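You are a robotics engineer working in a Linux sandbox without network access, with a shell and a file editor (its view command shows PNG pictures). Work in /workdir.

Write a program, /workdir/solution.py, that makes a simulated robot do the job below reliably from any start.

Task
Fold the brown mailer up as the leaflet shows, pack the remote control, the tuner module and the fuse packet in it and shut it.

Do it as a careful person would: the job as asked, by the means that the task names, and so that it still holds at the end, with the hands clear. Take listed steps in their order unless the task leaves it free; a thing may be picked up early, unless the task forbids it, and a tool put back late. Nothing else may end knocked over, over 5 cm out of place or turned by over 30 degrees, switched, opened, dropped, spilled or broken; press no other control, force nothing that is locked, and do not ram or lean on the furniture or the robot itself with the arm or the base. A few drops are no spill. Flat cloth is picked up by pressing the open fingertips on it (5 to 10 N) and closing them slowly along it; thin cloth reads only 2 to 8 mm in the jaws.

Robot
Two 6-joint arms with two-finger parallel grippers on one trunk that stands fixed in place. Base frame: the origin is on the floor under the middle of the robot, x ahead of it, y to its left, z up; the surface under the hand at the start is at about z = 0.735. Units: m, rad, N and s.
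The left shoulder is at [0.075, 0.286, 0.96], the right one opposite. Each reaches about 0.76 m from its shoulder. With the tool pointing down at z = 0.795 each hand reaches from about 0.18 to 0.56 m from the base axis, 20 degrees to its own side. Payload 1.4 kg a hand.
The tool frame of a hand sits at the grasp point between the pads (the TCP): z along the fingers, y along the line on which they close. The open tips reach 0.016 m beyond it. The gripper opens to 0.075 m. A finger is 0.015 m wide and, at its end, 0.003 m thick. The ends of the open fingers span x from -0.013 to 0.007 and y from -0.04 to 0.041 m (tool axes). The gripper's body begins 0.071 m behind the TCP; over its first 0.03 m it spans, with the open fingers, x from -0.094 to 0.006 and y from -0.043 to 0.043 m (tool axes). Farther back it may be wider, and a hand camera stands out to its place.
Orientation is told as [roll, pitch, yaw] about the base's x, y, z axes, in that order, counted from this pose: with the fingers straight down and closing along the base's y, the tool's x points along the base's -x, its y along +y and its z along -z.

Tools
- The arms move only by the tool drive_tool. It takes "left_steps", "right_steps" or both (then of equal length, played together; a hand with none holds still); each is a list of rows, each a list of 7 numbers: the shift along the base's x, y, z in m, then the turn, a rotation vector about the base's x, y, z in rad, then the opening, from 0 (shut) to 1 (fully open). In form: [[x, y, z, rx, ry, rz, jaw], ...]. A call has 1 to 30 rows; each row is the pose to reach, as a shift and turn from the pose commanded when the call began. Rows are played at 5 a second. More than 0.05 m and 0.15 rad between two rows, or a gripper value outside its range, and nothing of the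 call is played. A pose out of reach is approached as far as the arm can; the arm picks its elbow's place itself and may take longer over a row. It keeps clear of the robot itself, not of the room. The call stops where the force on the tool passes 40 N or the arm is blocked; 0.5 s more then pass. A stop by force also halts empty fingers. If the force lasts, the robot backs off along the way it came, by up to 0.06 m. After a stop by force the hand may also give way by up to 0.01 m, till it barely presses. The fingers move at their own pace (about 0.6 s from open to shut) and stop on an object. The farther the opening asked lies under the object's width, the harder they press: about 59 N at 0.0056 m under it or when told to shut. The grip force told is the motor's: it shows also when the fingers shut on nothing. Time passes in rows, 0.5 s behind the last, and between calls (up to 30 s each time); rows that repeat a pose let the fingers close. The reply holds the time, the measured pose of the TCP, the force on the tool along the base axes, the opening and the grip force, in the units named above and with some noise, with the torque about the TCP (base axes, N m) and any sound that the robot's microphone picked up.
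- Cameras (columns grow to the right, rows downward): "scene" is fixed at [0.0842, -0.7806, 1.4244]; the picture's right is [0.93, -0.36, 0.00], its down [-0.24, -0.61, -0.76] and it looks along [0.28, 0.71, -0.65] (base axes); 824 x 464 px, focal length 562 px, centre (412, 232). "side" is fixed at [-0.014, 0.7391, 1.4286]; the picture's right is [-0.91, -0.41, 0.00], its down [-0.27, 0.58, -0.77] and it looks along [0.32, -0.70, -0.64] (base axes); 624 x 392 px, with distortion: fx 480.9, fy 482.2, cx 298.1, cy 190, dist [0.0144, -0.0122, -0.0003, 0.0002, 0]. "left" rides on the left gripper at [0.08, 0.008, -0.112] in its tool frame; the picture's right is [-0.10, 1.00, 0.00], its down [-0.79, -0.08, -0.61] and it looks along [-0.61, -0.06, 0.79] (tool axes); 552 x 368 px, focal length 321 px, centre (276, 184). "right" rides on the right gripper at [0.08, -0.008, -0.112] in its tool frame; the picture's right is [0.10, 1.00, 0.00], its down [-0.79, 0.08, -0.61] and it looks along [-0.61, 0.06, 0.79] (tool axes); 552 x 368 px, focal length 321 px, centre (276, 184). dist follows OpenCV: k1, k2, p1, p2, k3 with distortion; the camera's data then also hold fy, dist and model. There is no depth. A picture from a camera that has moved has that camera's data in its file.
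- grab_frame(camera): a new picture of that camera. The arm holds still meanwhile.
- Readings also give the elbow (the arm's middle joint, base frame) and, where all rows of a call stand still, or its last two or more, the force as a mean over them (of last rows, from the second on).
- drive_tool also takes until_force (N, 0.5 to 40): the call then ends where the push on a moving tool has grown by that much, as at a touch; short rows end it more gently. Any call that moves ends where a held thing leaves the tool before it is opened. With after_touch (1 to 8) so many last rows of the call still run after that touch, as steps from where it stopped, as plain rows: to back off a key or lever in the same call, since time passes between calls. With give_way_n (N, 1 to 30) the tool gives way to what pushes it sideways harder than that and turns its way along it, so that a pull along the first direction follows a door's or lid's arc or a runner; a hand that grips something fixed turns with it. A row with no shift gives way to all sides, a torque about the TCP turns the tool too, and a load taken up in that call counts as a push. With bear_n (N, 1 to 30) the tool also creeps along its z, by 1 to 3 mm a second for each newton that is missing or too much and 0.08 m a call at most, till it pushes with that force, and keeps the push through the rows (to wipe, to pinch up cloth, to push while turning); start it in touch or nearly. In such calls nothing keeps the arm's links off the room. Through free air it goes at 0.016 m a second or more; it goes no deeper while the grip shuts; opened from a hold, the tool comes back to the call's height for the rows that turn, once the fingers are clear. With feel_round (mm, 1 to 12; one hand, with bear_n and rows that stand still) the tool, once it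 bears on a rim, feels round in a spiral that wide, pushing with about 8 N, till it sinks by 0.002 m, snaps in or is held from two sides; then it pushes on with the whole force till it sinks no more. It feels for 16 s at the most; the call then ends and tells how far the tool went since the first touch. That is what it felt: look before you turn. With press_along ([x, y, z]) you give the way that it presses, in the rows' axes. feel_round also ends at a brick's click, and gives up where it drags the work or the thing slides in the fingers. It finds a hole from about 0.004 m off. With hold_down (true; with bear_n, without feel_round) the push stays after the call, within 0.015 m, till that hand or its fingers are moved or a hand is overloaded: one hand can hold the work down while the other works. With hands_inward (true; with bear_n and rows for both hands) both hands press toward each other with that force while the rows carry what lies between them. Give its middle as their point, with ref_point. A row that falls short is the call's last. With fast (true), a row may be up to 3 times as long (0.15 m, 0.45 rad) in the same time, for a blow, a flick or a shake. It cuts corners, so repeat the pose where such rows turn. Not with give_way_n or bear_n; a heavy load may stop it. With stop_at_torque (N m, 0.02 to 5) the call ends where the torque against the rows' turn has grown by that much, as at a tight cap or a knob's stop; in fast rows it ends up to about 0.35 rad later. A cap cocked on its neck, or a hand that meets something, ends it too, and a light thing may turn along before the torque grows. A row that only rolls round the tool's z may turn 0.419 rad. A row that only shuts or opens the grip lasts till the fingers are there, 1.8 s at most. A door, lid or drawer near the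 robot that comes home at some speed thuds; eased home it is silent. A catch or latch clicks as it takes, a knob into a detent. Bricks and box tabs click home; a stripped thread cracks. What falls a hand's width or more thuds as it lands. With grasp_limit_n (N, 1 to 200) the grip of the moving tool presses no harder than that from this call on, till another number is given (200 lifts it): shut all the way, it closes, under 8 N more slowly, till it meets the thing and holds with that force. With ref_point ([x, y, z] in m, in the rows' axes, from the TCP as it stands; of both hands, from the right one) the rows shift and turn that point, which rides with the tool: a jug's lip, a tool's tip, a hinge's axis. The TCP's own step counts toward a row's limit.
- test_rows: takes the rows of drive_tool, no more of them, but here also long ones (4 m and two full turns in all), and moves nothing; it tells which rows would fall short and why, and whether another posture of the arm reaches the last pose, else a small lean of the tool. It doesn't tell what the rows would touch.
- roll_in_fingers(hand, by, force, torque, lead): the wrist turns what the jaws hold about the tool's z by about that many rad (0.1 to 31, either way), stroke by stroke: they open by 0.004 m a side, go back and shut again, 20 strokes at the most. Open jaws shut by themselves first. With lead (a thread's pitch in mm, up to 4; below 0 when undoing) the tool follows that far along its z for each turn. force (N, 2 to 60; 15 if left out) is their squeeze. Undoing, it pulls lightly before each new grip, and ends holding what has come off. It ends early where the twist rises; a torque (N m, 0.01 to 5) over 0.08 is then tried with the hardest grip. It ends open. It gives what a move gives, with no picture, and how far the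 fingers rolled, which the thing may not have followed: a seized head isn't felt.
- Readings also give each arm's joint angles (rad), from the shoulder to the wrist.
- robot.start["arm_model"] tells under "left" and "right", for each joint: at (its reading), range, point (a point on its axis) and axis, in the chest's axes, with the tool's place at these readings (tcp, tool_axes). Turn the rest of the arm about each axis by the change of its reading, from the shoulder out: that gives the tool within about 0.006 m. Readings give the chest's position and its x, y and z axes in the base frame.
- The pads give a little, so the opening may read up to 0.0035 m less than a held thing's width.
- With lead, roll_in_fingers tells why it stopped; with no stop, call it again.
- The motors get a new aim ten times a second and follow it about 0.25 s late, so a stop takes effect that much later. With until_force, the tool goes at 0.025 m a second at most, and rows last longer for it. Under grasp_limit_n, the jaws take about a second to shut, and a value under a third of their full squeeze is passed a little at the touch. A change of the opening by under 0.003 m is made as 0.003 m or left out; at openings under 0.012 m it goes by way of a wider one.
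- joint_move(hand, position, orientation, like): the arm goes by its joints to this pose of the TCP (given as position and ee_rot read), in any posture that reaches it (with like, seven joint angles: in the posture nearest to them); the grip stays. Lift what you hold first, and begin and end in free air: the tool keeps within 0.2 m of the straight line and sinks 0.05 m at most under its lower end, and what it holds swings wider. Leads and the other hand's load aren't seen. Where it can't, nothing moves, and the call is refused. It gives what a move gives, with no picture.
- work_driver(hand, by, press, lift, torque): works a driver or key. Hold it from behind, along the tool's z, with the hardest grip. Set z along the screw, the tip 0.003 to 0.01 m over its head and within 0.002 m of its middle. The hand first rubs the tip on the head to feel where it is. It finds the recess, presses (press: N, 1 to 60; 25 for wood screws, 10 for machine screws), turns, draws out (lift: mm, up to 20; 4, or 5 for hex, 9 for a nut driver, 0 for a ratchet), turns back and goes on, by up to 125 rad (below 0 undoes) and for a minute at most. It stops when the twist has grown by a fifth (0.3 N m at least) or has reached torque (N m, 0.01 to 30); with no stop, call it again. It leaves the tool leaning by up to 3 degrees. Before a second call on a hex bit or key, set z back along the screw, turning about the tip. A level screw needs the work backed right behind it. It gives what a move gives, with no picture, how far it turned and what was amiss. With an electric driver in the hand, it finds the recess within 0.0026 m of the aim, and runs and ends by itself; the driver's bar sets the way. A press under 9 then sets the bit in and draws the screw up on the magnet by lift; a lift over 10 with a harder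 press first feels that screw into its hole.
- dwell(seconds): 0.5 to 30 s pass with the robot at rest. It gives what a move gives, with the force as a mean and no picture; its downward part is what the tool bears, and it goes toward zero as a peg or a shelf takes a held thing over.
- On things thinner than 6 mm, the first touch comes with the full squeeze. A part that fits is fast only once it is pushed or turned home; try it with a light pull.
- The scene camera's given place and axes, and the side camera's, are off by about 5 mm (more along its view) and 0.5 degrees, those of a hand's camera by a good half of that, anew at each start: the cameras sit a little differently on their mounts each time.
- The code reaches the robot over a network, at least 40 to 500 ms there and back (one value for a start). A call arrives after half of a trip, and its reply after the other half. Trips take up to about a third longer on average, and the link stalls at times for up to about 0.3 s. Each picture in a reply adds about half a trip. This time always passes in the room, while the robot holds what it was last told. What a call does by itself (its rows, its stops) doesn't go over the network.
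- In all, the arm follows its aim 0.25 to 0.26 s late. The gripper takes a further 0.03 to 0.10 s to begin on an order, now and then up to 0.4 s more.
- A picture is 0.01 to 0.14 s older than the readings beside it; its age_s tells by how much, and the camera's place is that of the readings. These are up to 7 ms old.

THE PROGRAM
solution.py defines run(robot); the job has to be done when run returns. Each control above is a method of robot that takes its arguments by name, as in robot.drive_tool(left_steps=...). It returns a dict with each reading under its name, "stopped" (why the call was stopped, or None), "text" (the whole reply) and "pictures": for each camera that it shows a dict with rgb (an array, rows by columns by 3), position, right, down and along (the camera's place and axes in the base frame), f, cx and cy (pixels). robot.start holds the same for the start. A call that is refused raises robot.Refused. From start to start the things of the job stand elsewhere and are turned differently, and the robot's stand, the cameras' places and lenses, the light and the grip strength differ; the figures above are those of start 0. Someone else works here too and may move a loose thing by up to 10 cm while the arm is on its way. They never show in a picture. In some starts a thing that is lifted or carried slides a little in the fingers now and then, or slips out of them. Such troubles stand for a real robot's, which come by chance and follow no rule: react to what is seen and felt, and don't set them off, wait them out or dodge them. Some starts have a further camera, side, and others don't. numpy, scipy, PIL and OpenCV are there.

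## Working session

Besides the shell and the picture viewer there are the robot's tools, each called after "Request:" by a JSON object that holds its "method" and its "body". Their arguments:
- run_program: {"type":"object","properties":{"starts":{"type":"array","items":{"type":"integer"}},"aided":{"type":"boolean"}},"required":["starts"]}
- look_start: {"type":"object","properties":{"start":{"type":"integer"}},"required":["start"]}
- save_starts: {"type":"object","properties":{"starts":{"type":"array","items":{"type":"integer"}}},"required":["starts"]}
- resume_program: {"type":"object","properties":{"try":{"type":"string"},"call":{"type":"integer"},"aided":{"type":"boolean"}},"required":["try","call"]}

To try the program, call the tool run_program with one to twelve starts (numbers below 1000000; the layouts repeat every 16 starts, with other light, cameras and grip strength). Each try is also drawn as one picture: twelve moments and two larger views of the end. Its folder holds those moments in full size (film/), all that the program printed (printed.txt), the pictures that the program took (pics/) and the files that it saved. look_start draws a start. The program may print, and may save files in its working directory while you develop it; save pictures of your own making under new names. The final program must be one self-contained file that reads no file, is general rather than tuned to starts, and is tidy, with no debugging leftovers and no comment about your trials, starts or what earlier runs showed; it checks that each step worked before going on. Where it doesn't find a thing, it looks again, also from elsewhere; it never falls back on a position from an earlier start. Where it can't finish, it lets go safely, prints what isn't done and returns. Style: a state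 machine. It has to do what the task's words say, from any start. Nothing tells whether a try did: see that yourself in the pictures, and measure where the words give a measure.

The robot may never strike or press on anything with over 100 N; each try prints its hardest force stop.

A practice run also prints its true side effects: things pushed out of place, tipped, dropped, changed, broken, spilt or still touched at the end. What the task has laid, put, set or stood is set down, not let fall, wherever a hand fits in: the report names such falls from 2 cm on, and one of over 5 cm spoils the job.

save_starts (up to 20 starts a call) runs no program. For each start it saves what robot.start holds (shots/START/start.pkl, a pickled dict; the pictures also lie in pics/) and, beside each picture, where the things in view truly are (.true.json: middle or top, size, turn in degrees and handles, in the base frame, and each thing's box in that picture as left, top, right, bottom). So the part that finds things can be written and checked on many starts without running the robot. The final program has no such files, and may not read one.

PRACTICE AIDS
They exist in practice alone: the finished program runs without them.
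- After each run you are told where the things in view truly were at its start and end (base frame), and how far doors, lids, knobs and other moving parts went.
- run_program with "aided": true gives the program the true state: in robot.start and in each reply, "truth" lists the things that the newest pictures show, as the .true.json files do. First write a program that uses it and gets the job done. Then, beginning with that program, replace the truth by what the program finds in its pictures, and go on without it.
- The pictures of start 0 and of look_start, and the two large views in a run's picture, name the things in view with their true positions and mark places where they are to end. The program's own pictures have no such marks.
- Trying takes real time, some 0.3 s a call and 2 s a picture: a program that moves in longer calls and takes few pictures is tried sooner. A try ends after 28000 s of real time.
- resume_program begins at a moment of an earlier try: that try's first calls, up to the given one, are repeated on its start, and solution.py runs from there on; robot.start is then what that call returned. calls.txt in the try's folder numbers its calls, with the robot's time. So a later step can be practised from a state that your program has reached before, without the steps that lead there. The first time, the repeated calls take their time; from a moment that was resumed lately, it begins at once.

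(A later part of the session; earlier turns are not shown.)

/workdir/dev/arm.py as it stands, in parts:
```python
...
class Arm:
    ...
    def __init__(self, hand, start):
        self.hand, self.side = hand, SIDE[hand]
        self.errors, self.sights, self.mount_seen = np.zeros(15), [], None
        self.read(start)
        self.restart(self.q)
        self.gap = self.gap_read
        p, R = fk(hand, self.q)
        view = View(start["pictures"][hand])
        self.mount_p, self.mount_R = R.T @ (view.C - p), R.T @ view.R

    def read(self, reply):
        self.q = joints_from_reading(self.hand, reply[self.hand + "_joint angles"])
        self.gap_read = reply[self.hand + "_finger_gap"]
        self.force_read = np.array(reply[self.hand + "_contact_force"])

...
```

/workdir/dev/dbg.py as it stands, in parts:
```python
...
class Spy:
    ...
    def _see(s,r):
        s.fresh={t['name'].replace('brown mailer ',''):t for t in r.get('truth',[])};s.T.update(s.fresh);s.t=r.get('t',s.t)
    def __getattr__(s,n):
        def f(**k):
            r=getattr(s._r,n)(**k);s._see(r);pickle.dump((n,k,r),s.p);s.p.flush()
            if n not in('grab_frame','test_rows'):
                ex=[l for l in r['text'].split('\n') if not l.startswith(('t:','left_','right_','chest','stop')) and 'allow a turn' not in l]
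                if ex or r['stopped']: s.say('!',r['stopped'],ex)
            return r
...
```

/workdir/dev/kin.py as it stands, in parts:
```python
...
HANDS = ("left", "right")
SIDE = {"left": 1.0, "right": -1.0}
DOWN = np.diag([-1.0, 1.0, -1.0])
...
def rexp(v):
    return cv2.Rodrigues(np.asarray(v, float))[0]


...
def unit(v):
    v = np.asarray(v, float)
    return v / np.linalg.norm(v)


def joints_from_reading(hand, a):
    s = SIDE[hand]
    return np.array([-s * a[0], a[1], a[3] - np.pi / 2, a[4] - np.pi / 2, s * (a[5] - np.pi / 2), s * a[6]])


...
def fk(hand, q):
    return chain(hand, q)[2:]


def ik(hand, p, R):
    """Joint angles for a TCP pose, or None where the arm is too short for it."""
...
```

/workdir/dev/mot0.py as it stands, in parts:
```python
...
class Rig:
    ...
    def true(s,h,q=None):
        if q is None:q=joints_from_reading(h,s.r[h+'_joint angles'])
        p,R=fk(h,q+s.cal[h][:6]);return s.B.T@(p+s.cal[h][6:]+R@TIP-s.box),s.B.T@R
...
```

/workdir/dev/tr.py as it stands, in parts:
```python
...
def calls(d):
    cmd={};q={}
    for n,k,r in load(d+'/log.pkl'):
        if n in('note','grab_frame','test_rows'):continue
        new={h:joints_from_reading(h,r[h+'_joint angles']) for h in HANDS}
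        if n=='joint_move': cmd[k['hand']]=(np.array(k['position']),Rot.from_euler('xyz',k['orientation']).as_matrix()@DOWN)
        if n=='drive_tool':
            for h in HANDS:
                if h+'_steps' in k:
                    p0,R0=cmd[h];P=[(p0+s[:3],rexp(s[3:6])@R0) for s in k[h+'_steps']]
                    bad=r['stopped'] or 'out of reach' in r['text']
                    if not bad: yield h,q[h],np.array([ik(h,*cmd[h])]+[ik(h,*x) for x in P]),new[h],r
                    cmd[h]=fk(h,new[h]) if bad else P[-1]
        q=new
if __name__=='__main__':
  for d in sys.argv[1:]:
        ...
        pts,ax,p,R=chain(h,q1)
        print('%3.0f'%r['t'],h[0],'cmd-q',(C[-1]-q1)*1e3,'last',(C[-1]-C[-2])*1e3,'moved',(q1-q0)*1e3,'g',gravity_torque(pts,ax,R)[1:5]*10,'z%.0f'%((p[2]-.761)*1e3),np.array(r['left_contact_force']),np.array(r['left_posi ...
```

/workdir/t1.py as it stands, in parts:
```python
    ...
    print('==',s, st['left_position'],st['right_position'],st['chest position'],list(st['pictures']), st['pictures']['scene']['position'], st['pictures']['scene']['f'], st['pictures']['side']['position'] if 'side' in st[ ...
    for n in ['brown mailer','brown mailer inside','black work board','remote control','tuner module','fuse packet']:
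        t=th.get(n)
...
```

View /workdir/runs/007_start13/film.png

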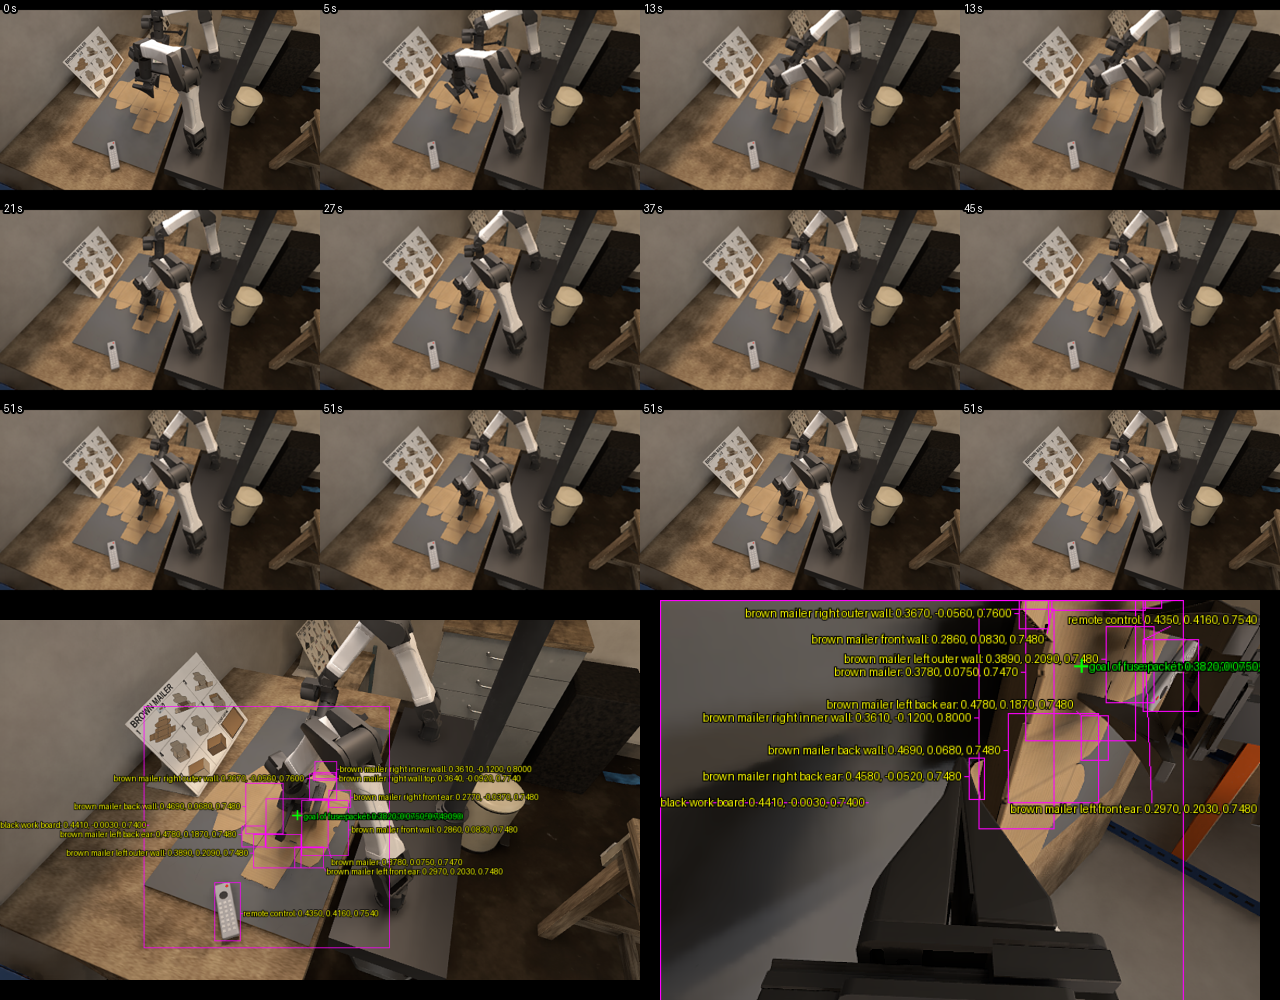

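```bash
cd /workdir
cd dev; cat > model.py <<'E'


# ---------------------------------------------------------------- the mailer's panels
def cut_blank():
    """Each panel of the flat blank: its parent, a point and the axis of its crease, and its outline."""
    def whole(half):
        return half + [(x, -y) for x, y in half[::-1]]

    panels = {
        "base": (None, (0, 0), (0, 1), whole([(-56.5, 98), (56.5, 98)])),
        "front": ("base", (-56.5, 0), (0, 1), whole([(-116, 4), (-121, 9.5), (-127, 11), (-127, 95), (-56.5, 95)])),
        "back": ("base", (56.5, 0), (0, -1), whole([(56.5, 95), (127, 95)])),
        "lid": ("back", (127, 0), (0, -1), whole([(127, 87), (237, 87)])),
        "flap": ("lid", (237, 0), (0, -1), whole([(237, 83), (283, 83), (295, 78), (301, 65)]))}
    for hand, s in SIDE.items():
        ear = [(59, 95), (59, 143), (62, 146), (109, 146), (124, 121), (124, 95)]
        for name, parent, outline in (
                ("front ear", "front", [(-x, y) for x, y in ear[::-1]]),
                ("back ear", "back", ear),
                ("wing", "lid", [(129, 87), (131.5, 102), (138, 115), (155, 135), (176, 149), (207, 149), (230, 87)]),
                ("outer", "base", [(-57, 98), (-57, 169), (57, 169), (57, 98)]),
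                ("top", hand + " outer", [(-52.7, 169), (-52.7, 176), (52.7, 176), (52.7, 169)]),
                ("inner", hand + " top", [(-52.7, 176), (-50, 245), (50, 245), (52.7, 176)])):
            panels[f"{hand} {name}"] = (parent, (0, s * outline[0][1]), (s, 0), [(x, s * y) for x, y in outline][::int(s)])
    return {name: (parent, np.array([*point, 1.5]) / 1000, np.array([*axis, 0.0]),
                   np.array([(x, y, 1.5) for x, y in outline]) / 1000)
            for name, (parent, point, axis, outline) in panels.items()}


PANELS = cut_blank()


def folded(angles):
    """Turn and shift of each panel for these angles of the creases (degrees)."""
    frames = {None: (np.eye(3), np.zeros(3))}
    for name, (parent, point, axis, _) in PANELS.items():
        R, t = frames[parent]
        turn = rexp(axis * np.radians(angles.get(name, 0.0)))
        frames[name] = (R @ turn, t + R @ (point - turn @ point))
    return frames


def on(panel, point, angles):
    """Where a point of the flat blank gets to with its panel."""
    R, t = folded(angles)[panel]
    return R @ point + t
E
cat > sur.py <<'E'
"""Surrogate physics for working out motions."""
import numpy as np,mujoco,cv2,pickle,json,glob,sys,os
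exec(open('/workdir/dev/kin.py').read());exec(open('/workdir/dev/model.py').read())
LONG={'front':'front wall','back':'back wall','lid':'lid','flap':'tuck flap'}
for h in HANDS: LONG.update({h+' front ear':h+' front ear',h+' back ear':h+' back ear',h+' wing':h+' lid wing',h+' outer':h+' outer wall',h+' top':h+' wall top',h+' inner':h+' inner wall'})
ITEMS={'remote control':(.042,.146,.09,'.8 .8 .8'),'tuner module':(.046,.092,.05,'1 1 .9'),'fuse packet':(.04,.062,.02,'.2 .3 .8')}
def S(v): return ' '.join('%.5f'%x for x in np.ravel(v))
def layout(n):
    return {t['name']:t for f in sorted(glob.glob(f'/workdir/shots/{n%16}/pics/*.true.json')) for t in json.load(open(f))['things']}
def xml(T,mu):
    c=T['brown mailer']['centre'];A=[];X=[];E=[];U=[]
    def panel(n):
        par,pt,ax,out=PANELS[n];o=out.copy()
        if 'inner' in n:o[:,1]=np.clip(o[:,1],-.2435,.2435)
        A.append(f'<mesh name="{n}" vertex="{S([o+[0,0,.0015],o-[0,0,.0015]])}"/>')
        j=f'<joint name="{n}" pos="{S(pt)}" axis="{S(ax)}" range="-.5 {1.75 if "top" in n or "inner" in n else 3.0}" damping=".002" armature="2e-5"/>' if par else '<freejoint name="box"/>'
        return f'<body name="{n}" '+(f'pos="{c[0]} {c[1]} .746" euler="0 0 {np.radians(T["brown mailer"]["yaw"]+90)}"' if not par else '')+f'>{j}<geom type="mesh" mesh="{n}" density="150" friction="{mu[0]}" rgba=".8 .6 .4 1"/>'+''.join(panel(k) for k in PANELS if PANELS[k][0]==n)+'</body>'
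    B=panel('base')
    for h in HANDS:
        for a,b in(('outer','front'),('outer','back'),('wing','back')):X.append(f'<exclude body1="{h} {a}" body2="{b}"/>')
        ct=f'contype="{2 if h=="left" else 4}" conaffinity="{5 if h=="left" else 3}" mass="0" rgba="{".3 .4 .3" if h=="left" else ".3 .3 .45"} 1"';F=''
        for s in(1,-1):
            def ring(z,x0,x1,t):return[(x,s*y,z) for x in(x0,x1) for y in(0,t)]
            A.append(f'<mesh name="{h}t{s}" vertex="{S(ring(.016,-.006,.007,.003)+ring(-.018,-.02,.008,.006))}"/><mesh name="{h}u{s}" vertex="{S(np.array(ring(-.018,-.02,.008,.005)+ring(-.055,-.045,.008,.021)+ring(-.07,-.05,.008,.021))+[0,s*.001,0])}"/>')
            F+=f'<body name="{h} finger{s}" gravcomp="1"><inertial pos="0 0 0" mass=".05" diaginertia="1e-5 1e-5 1e-5"/><joint name="{h}f{s}" type="slide" axis="0 {s} 0" range="-.002 .038" armature="2" damping="100"/><geom type="mesh" mesh="{h}t{s}" friction="{mu[1]}" priority="1" {ct}/><geom type="mesh" mesh="{h}u{s}" friction="{mu[1]}" priority="1" {ct}/></body>'
        E.append(f'<joint joint1="{h}f1" joint2="{h}f-1" solref=".004 1"/>')
        def body(i,pos,ax,m,com,geo):return f'<body name="{h} link{i}" pos="{pos}" gravcomp="1"><inertial pos="{com}" mass="{m}" diaginertia=".002 .002 .002"/><joint name="{h}{i}" axis="{ax}" armature="{.032 if i<3 else .002}" solreffriction=".004 1" solimpfriction=".999 .999 .001"/>'+''.join(f'<geom {g} {ct}/>' for g in geo)
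        B+=body(0,f'.06 {.3*SIDE[h]} .96','0 0 1',.2,'0 0 0',[])+body(1,'.02 0 0','0 1 0',1.47,'0 0 .132',['type="capsule" fromto="0 0 0 0 0 .264" size=".035"'])+body(2,'0 0 .264','0 1 0',.98,'.12 0 .03',['type="capsule" fromto=".04 0 .06 .245 0 .06" size=".035"'])+body(3,'.245 0 .06','0 1 0',.47,'0 0 -.05',['type="capsule" fromto="0 0 0 .07 0 -.074" size=".033"'])+body(4,'0 0 -.074','1 0 0',.4,'0 0 0',['type="cylinder" size=".033 .04"'])+body(5,'0 0 0','0 0 1',.4,'0 0 -.08',['type="cylinder" pos="0 0 -.05" size=".035 .02"'])
        B+=f'<body name="{h} palm" pos="-.044 0 -.1663" quat="0 0 1 0"><geom type="box" pos="-.044 0 -.086" size=".05 .044 .015" {ct}/><body name="{h} camera"><geom type="box" pos=".092 0 -.128" euler="0 -.66 0" size=".021 .021 .018" {ct}/><geom type="capsule" fromto="0 0 -.11 .08 0 -.14" size=".01" {ct}/></body>{F}</body>'+'</body>'*6
        U+=[f'<position joint="{h}{i}" kp="{80 if i<3 else 10}" kv="{5 if i<3 else 1.5}"/>' for i in range(6)]+[f'<position joint="{h}f1" kp="40000" forcerange="-100 100"/>']
    for n,(w,l,m,col) in ITEMS.items():
        t=T[n];B+=f'<body name="{n}" pos="{S(t["centre"])}" euler="0 0 {np.radians(t["yaw"])}"><freejoint name="{n}"/><geom type="box" size="{w/2} {l/2} .008" mass="{m}" friction=".6" rgba="{col} 1"/></body>'
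    return f'''<mujoco><compiler angle="radian"/><option timestep=".002" integrator="implicitfast" cone="elliptic" impratio="20"><flag multiccd="enable"/></option><default><geom solref=".004 1" solimp=".99 .999 .001"/></default><asset>{"".join(A)}</asset><worldbody>
<geom type="box" pos="{c[0]+.08} {c[1]} .726" size=".235 .43 .02" friction="{mu[2]}" rgba=".45 .45 .45 1"/><geom type="box" pos="{c[0]+.3} 0 .715" size=".455 .8 .02" rgba=".5 .4 .3 1"/>{B}</worldbody><contact>{"".join(X)}</contact><equality>{"".join(E)}</equality><actuator>{"".join(U)}</actuator></mujoco>'''
class Sim:
    Refused=KeyError
    def __init__(s,n=0,mu=(.5,1.,.8),k=.6,seed=0,click=.05,shift=None):
        T=layout(n);s.rng=np.random.default_rng(seed);s.k=k;s.click=click
        if shift is not None:
            d=np.array(shift)-T['brown mailer']['centre'][:2]
            for t in T.values():
                if 'centre' in t:t['centre'][:2]=(t['centre'][:2]+d).tolist()
        s.m=m=mujoco.MjModel.from_xml_string(xml(T,mu));s.d=d=mujoco.MjData(m)
        s.start=pickle.load(open(f'/workdir/shots/{n%16}/start.pkl','rb'))
        s.qa={h:m.joint(h+'0').qposadr[0] for h in HANDS};s.va={h:m.joint(h+'0').dofadr[0] for h in HANDS};s.ua={'left':0,'right':7}
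        s.cn=list(LONG);s.cq=np.array([m.joint(n).qposadr[0] for n in s.cn]);s.cv=np.array([m.joint(n).dofadr[0] for n in s.cn]);s.latched=set()
        for n in s.cn:
            _,pt,ax,out=PANELS[n];m.joint(n).stiffness[0]=k*np.ptp(out@ax)
        s.cmd={};s.gap={};s.fr={h:1+.12*s.rng.standard_normal(6) for h in HANDS};s.frames=[];s.every=0;s.touch=set();s.views=[(-125,35,.55)];s.sound=''
        for h in HANDS:s.put(h,joints_from_reading(h,s.start[h+'_joint angles']),.075)
        s.hist=[];s.wait(.2);s.start.update(s.reply())
    def put(s,h,q,g):
        s.d.qpos[s.qa[h]:s.qa[h]+8]=[*q,g/2,g/2];s.d.ctrl[s.ua[h]:s.ua[h]+7]=[*q,g/2];s.cmd[h]=q;s.gap[h]=g;s.hist=[]
    def setbox(s,ang,rest=None,pose=None):
        for n,a in ang.items():
            i=s.cq[s.cn.index(n)];s.d.qpos[i]=np.radians(a);s.m.qpos_spring[i]=np.radians((rest or {}).get(n,a))
        if pose is not None:s.d.qpos[:7]=[pose[0],pose[1],.746,np.cos(pose[2]/2),0,0,np.sin(pose[2]/2)]
    def q(s,h):return s.d.qpos[s.qa[h]:s.qa[h]+6].copy()
    def tick(s):
        m,d=s.m,s.d;s.hist=(s.hist+[(dict(s.cmd),dict(s.gap))])[-8:];c,g=s.hist[0]
        for h in HANDS:
            u=s.ua[h];d.ctrl[u:u+6]=c[h];d.ctrl[u+6]+=np.clip((g[h]/2 if g[h]>1e-4 else -.002)-d.ctrl[u+6],-.00125,.00125);v=s.va[h]
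            load=abs(d.actuator_force[u:u+6]+d.qfrc_gravcomp[v:v+6])
            m.dof_frictionloss[v:v+6]=(np.array([.73,.9,.9,.25,.2,.2])+np.array([0,.17,.17,0,0,0])*load)*s.fr[h]
        q=d.qpos[s.cq];r=m.qpos_spring[s.cq];o=q-r
        m.qpos_spring[s.cq]=r+np.sign(o)*(np.maximum(abs(o)-.09-.48*abs(q),0)+.004*np.maximum(np.minimum(abs(o),.09+.48*abs(q))-.116-.333*abs(q),0))
        for h in HANDS:
            i=[s.cn.index(h+x) for x in(' outer',' top',' inner')];a=q[i];y=.098+.071*np.cos(a[0])+.007*np.cos(a[:2].sum())+.069*np.cos(a.sum())
            dy=-np.array([.071*np.sin(a[0])+.007*np.sin(a[:2].sum())+.069*np.sin(a.sum()),.007*np.sin(a[:2].sum())+.069*np.sin(a.sum()),.069*np.sin(a.sum())])
            if a.sum()>4.3 and y>.088 and h not in s.latched:s.latched.add(h);s.sound+=' a click'
            d.qfrc_applied[s.cv[i]]=dy*1500*(.091-y)-[.5*(a[0]-1.57),0,0] if 0 else 0
            if h in s.latched:m.qpos_spring[s.cq[i]]=np.pi/2;m.jnt_stiffness[[m.joint(s.cn[j]).id for j in i]]=2.;m.dof_damping[s.cv[i]]=.02
        mujoco.mj_step(m,d,10)
        for b in m.geom_bodyid[d.contact.geom]:
            n=[m.body(x).name for x in b]
            if any(w in n[0]+n[1] for w in('link','palm','camera')) or all('finger' in x for x in n):s.touch.add('/'.join(n))
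        if s.every and round(d.time/.02)%round(s.every/.02)==0:s.snap()
    def wait(s,t):
        for _ in range(round(t/.02)):s.tick()
    def angles(s):return dict(zip(s.cn,np.degrees(s.d.qpos[s.cq])))
    def force(s,h):
        F=np.zeros(3);f=np.zeros(6)
        for i,c in enumerate(s.d.contact):
            for k,sg in((0,-1),(1,1)):
                if s.m.body(s.m.geom_bodyid[c.geom[k]]).name.startswith(h+' finger'):mujoco.mj_contactForce(s.m,s.d,i,f);F+=sg*c.frame.reshape(3,3).T@f[:3]
        return F
    def reply(s,stopped=None):
        r={'t':s.d.time,'stopped':stopped,'text':'t:'+('\nsound:'+s.sound if s.sound else '')+('\nTOUCH '+str(s.touch) if s.touch else '')};s.touch=set();s.sound=''
        for h in HANDS:
            q=s.q(h)+.0022*np.clip((s.cmd[h]-s.q(h))/.005,-1,1);k=SIDE[h]
            r.update({h+'_joint angles':[-k*q[0],q[1],0,q[2]+np.pi/2,q[3]+np.pi/2,k*q[4]+np.pi/2,k*q[5]],h+'_finger_gap':2*s.d.qpos[s.qa[h]+6],h+'_contact_force':s.force(h),h+'_gripper_force':0})
        r['truth']=[{'name':'brown mailer '+LONG[n],'now':a} for n,a in s.angles().items()]
        for n,b in[('brown mailer','base')]+[(n,n) for n in ITEMS]:
            B=s.d.body(b);R=B.xmat.reshape(3,3);r['truth'].append({'name':n,'centre':(B.xpos+[0,0,.001*(b=='base')]).tolist(),'yaw':np.degrees(np.arctan2(R[1,0],R[0,0]))-90*(b=='base'),'tilt':np.degrees(np.arccos(min(R[2,2],1)))})
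        return r
    def drive_tool(s,left_steps=None,right_steps=None,grasp_limit_n=None,**k):
        st={h:x for h,x in zip(HANDS,(left_steps,right_steps)) if x};P={h:fk(h,s.cmd[h]) for h in st};s.wait(.14)
        if grasp_limit_n:
            for h in st:s.m.actuator_forcerange[s.ua[h]+6]=[-2*min(grasp_limit_n,50),100]
        for i in range(len(next(iter(st.values())))):
            a=dict(s.cmd);b={h:ik(h,P[h][0]+st[h][i][:3],rexp(st[h][i][3:6])@P[h][1]) for h in st}
            for h in st:
                if b[h] is None:b[h]=a[h];s.sound+=' out of reach'
                s.gap[h]=st[h][i][6]*.075
            for u in range(10):
                for h in st:s.cmd[h]=a[h]+(b[h]-a[h])*(u+1)/10
                s.tick()
        s.wait(.5);r=s.reply();s.wait(.14);return r
    def joint_move(s,hand,position,orientation,**k):
        a=s.cmd[hand];b=ik(hand,np.array(position),Rot.from_euler('xyz',orientation).as_matrix()@DOWN)
        for u in range(25):s.cmd[hand]=a+(b-a)*(u+1)/25;s.tick()
        s.wait(.5);return s.reply()
    def dwell(s,seconds):s.wait(seconds);return s.reply()
    def test_rows(s,**k):return {'text':'','stopped':None}
    def grab_frame(s,camera):s.wait(.3);return {**s.reply(),'pictures':s.start['pictures']}
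    def snap(s,tag=''):s.frames.append((s.d.qpos.copy(),'%.1f %s'%(s.d.time,tag)))
    def render(s,qpos,view,W=330,H=250,tag=''):
        m=s.m;d=mujoco.MjData(m);d.qpos[:]=qpos;mujoco.mj_kinematics(m,d);az,el=np.radians(view[:2])
        z=-np.array([np.cos(az)*np.cos(el),np.sin(az)*np.cos(el),np.sin(el)]);x=unit(np.cross(z,[0,0,1]));y=np.cross(z,x);C=qpos[:3]+(view[3] if len(view)>3 else [0,0,.06])-z*view[2]
        u,v=np.meshgrid(np.arange(W)-W/2,np.arange(H)-H/2);V=z+(u[...,None]*x+v[...,None]*y)/(1.15*W);g=np.zeros(W*H,np.int32);D=np.zeros(W*H);N=np.zeros(W*H*3)
        mujoco.mj_multiRay(m,d,C,V.ravel(),None,1,-1,g,D,N,W*H,10.)
        im=(m.geom_rgba[g,:3]*(.55+.6*np.clip(N.reshape(-1,3)@unit(-z+[.3,.2,.8]),-.3,1))[:,None]*255).clip(0,255);im[g<0]=230;im=im.reshape(H,W,3).astype(np.uint8);g=g.reshape(H,W)
        im[1:][g[1:]!=g[:-1]]//=2;im[:,1:][g[:,1:]!=g[:,:-1]]//=2;im=im[...,::-1].copy();cv2.putText(im,tag,(3,13),0,.45,(0,0,255),1);return im
    def film(s,name='/workdir/v.png',n=12,t0=0,t1=1e9,views=None,cols=4):
        F=[f for f in s.frames if t0<=float(f[1].split()[0])<=t1];views=views or s.views
        F=[F[i] for i in np.unique(np.linspace(0,len(F)-1,n).round().astype(int))]
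        I=[s.render(q,v,tag=t) for q,t in F for v in views];I+=[I[0]*0]*(-len(I)%cols)
        cv2.imwrite(name,np.vstack([np.hstack(I[i:i+cols]) for i in range(0,len(I),cols)]))
if __name__=='__main__':
    import time
    for n in range(16):
        T=layout(n);c=np.array(T['brown mailer']['centre'][:2])
        print(n,c,[(k[:4],((T[k]['centre'][:2]-c)*1e3).round().astype(int).tolist(),T[k]['yaw']) for k in ITEMS if k in T])
    s=Sim(0);t=time.time();s.wait(2);print(time.time()-t);s.snap();s.setbox({'front':90,'back':90,'left back ear':90,'right outer':90,'right top':45,'right inner':45});s.snap();t=time.time();s.film(views=[(-125,35,.55),(-90,10,.9)]);print(time.time()-t)
E
python3 sur.py; grep -ho '"name": "[^"]*"' ../shots/*/pics/*.true.json | sort | uniq -c
```

```text
0 [ 0.317 -0.02 ] [('remo', [101, 413], 67.0), ('tune', [189, -373], 96.0), ('fuse', [-45, -388], -114.0)]
1 [ 0.409 -0.105] [('remo', [-14, 377], 8.0), ('tune', [165, -228], -23.0), ('fuse', [0, -351], 109.0)]
2 [ 0.41  -0.087] [('remo', [59, 427], -163.0), ('tune', [189, -231], 122.0), ('fuse', [-21, -420], 56.0)]
3 [0.362 0.1  ] [('remo', [41, 391], 94.0), ('tune', [199, -356], 95.0), ('fuse', [-80, -336], 47.0)]
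4 [ 0.317 -0.02 ] [('remo', [90, 387], -4.0), ('tune', [160, -242], 171.0), ('fuse', [85, -409], 85.0)]
5 [ 0.417 -0.02 ] [('remo', [7, 387], -68.0), ('tune', [182, -318], 10.0), ('fuse', [136, -419], 62.0)]
6 [ 0.31  -0.045] [('remo', [13, 401], -44.0), ('tune', [159, -237], -169.0), ('fuse', [-44, -326], -103.0)]
7 [ 0.412 -0.028] [('remo', [-13, 362], 65.0), ('tune', [132, -361], 32.0), ('fuse', [-32, -325], -96.0)]
8 [0.36  0.005] [('remo', [59, 382], -159.0), ('tune', [215, -287], 179.0), ('fuse', [-2, -351], -142.0)]
9 [ 0.417 -0.02 ] [('remo', [29, 388], -163.0), ('tune', [203, -227], -112.0), ('fuse', [126, -414], 12.0)]
10 [ 0.461 -0.034] [('remo', [16, 377], 27.0), ('tune', [164, -348], 97.0), ('fuse', [-42, -386], -88.0)]
11 [ 0.361 -0.005] [('remo', [-13, 376], 121.0), ('tune', [163, -364], 142.0), ('fuse', [31, -402], 145.0)]
12 [ 0.367 -0.02 ] [('remo', [43, 422], 123.0), ('tune', [150, -220], 100.0), ('fuse', [10, -419], -29.0)]
13 [ 0.361 -0.002] [('remo', [74, 418], -142.0), ('tune', [110, -366], 106.0), ('fuse', [-57, -355], 150.0)]
14 [ 0.367 -0.07 ] [('remo', [3, 410], 83.0), ('tune', [212, -263], -142.0), ('fuse', [83, -339], -147.0)]
15 [0.412 0.04 ] [('remo', [54, 377], 109.0), ('tune', [203, -341], -157.0), ('fuse', [32, -346], -99.0)]
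0.11754322052001953
0.1301887035369873
     48 "name": "black work board"
     56 "name": "brown mailer back wall"
     76 "name": "brown mailer front wall"
     88 "name": "brown mailer inside"
     68 "name": "brown mailer left back ear"
     84 "name": "brown mailer left front ear"
     88 "name": "brown mailer left inner wall"
      4 "name": "brown mailer left lid wing"
     76 "name": "brown mailer left outer wall"
     84 "name": "brown mailer left wall top"
     48 "name": "brown mailer right back ear"
     76 "name": "brown mailer right front ear"
     76 "name": "brown mailer right inner wall"
      8 "name": "brown mailer right lid wing"
     84 "name": "brown mailer right outer wall"
     72 "name": "brown mailer right wall top"
     88 "name": "brown mailer"
     88 "name": "fuse packet"
     88 "name": "remote control"
     88 "name": "tuner module"
```

View /workdir/v.png

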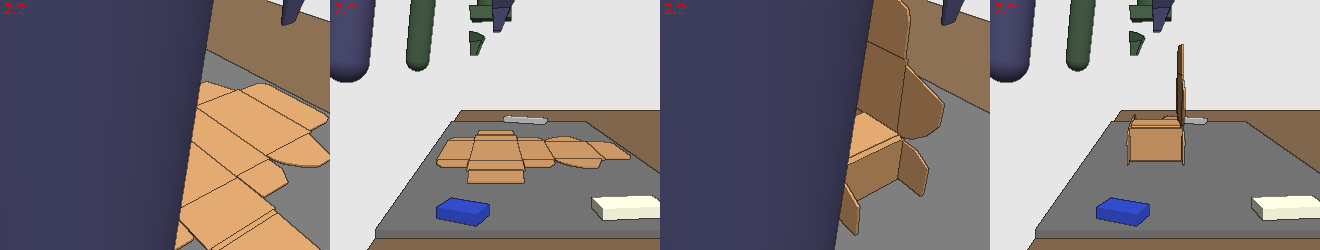

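```bash
cd /workdir/dev; python3 - <<'E'
from tr import *
names={}
for d in glob.glob('../runs/00[67]_*'):
    for n,k,r in load(d+'/log.pkl'):
        if n!='note':
            for t in r.get('truth',[]): names[t['name']]=t
for n,t in names.items():
    if 'lid' in n or 'flap' in n or 'leaf' in n or 'mailer' not in n: print(t)
for n,k,r in load('../runs/007_start13/log.pkl'):
    if n=='drive_tool' and r['stopped']: print(r['text']); print(list(r))
E
```

```text
{'name': 'remote control', 'centre': [0.435, 0.416, 0.754], 'size': [0.042, 0.146, 0.016], 'yaw': -142.0, 'tilt': 0, 'foot_top_z': [0.746, 0.762]}
{'name': 'tuner module', 'centre': [0.471, -0.368, 0.754], 'size': [0.046, 0.092, 0.016], 'yaw': 106.0, 'tilt': 0, 'foot_top_z': [0.746, 0.762]}
{'name': 'fuse packet', 'centre': [0.304, -0.357, 0.754], 'size': [0.04, 0.062, 0.016], 'yaw': 150.0, 'tilt': 0, 'foot_top_z': [0.746, 0.762]}
{'name': 'brown mailer right lid wing', 'centre': [0.542, -0.118, 0.747], 'handles': [[0.552, -0.145, 0.747]], 'moves': 'turns', 'axis': [-1.0, 0.01, 0.0], 'pivot': [0.541, -0.091, 0.747], 'now': -0.0, 'shut_open': [90.0, 0.0]}
{'name': 'brown mailer left lid wing', 'centre': [0.544, 0.109, 0.747], 'handles': [[0.555, 0.136, 0.747]], 'moves': 'turns', 'axis': [1.0, -0.01, 0.0], 'pivot': [0.543, 0.083, 0.747], 'now': 0.0, 'shut_open': [90.0, 0.0]}
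{'name': 'black work board', 'centre': [0.441, -0.003, 0.74], 'size': [0.86, 0.47, 0.011], 'yaw': -91.0, 'tilt': 0, 'foot_top_z': [0.735, 0.746]}
{'name': 'brown mailer lid', 'centre': [0.544, -0.003, 0.747], 'moves': 'turns', 'axis': [0.01, -1.0, 0.0], 'pivot': [0.489, -0.004, 0.747], 'now': 0.0, 'shut_open': [90.0, 0.0]}
{'name': 'brown mailer tuck flap', 'centre': [0.586, -0.02, 0.747], 'handles': [[0.61, -0.02, 0.747]], 'moves': 'turns', 'axis': [0.0, -1.0, 0.0], 'pivot': [0.554, -0.02, 0.747], 'now': 0.0, 'shut_open': [90.0, 0.0]}
t: 41.4
left_position: [0.3629, 0.0694, 0.7709]
left_ee_rot: [0.057, -0.543, -1.625]
left_contact_force: [-1.1, 3.1, 7.3]
left_moment: [0.04, -0.28, 0.1]
left_finger_gap: 0.0709
left_gripper_force: 0.1
left_joint angles: [0.552, 0.518, 0.0, 2.108, 0.182, 1.131, -0.983]
left_elbow: [0.188, 0.2211, 1.1891]
right_position: [0.3615, -0.235, 0.7602]
right_ee_rot: [0.557, -0.042, -0.082]
right_contact_force: [-0.2, 1.2, 1.0]
right_moment: [0.0, 0.03, -0.04]
right_finger_gap: 0.0
right_gripper_force: 40.2
right_joint angles: [-0.077, 0.62, 0.0, 2.093, 0.384, 1.014, 0.007]
right_elbow: [0.2329, -0.3128, 1.175]
right joints allow a turn about the tool's z of: [2.094, -2.094]
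chest position: [-0.0002, 0.0, 0.96]
chest axes: [[1.0, 0.0001, 0.0001], [-0.0001, 1.0, 0.0], [-0.0001, 0.0, 1.0]]
stops so far: 1, the hardest at 40 N
stopped in row 7 (right hand): the force on the tool passed its limit at 40 N (the readings are from after the stop); the commanded pose is now the measured one
['stopped', 'text', 't', 'left_position', 'left_ee_rot', 'left_contact_force', 'left_moment', 'left_finger_gap', 'left_gripper_force', 'left_joint angles', 'left_elbow', 'right_position', 'right_ee_rot', 'right_contact_force', 'right_moment', 'right_finger_gap', 'right_gripper_force', 'right_joint angles', 'right_elbow', "right joints allow a turn about the tool's z of", 'chest position', 'chest axes', 'stops so far', 'stopped in row 7 (right hand)', 'truth', 'pictures']
```

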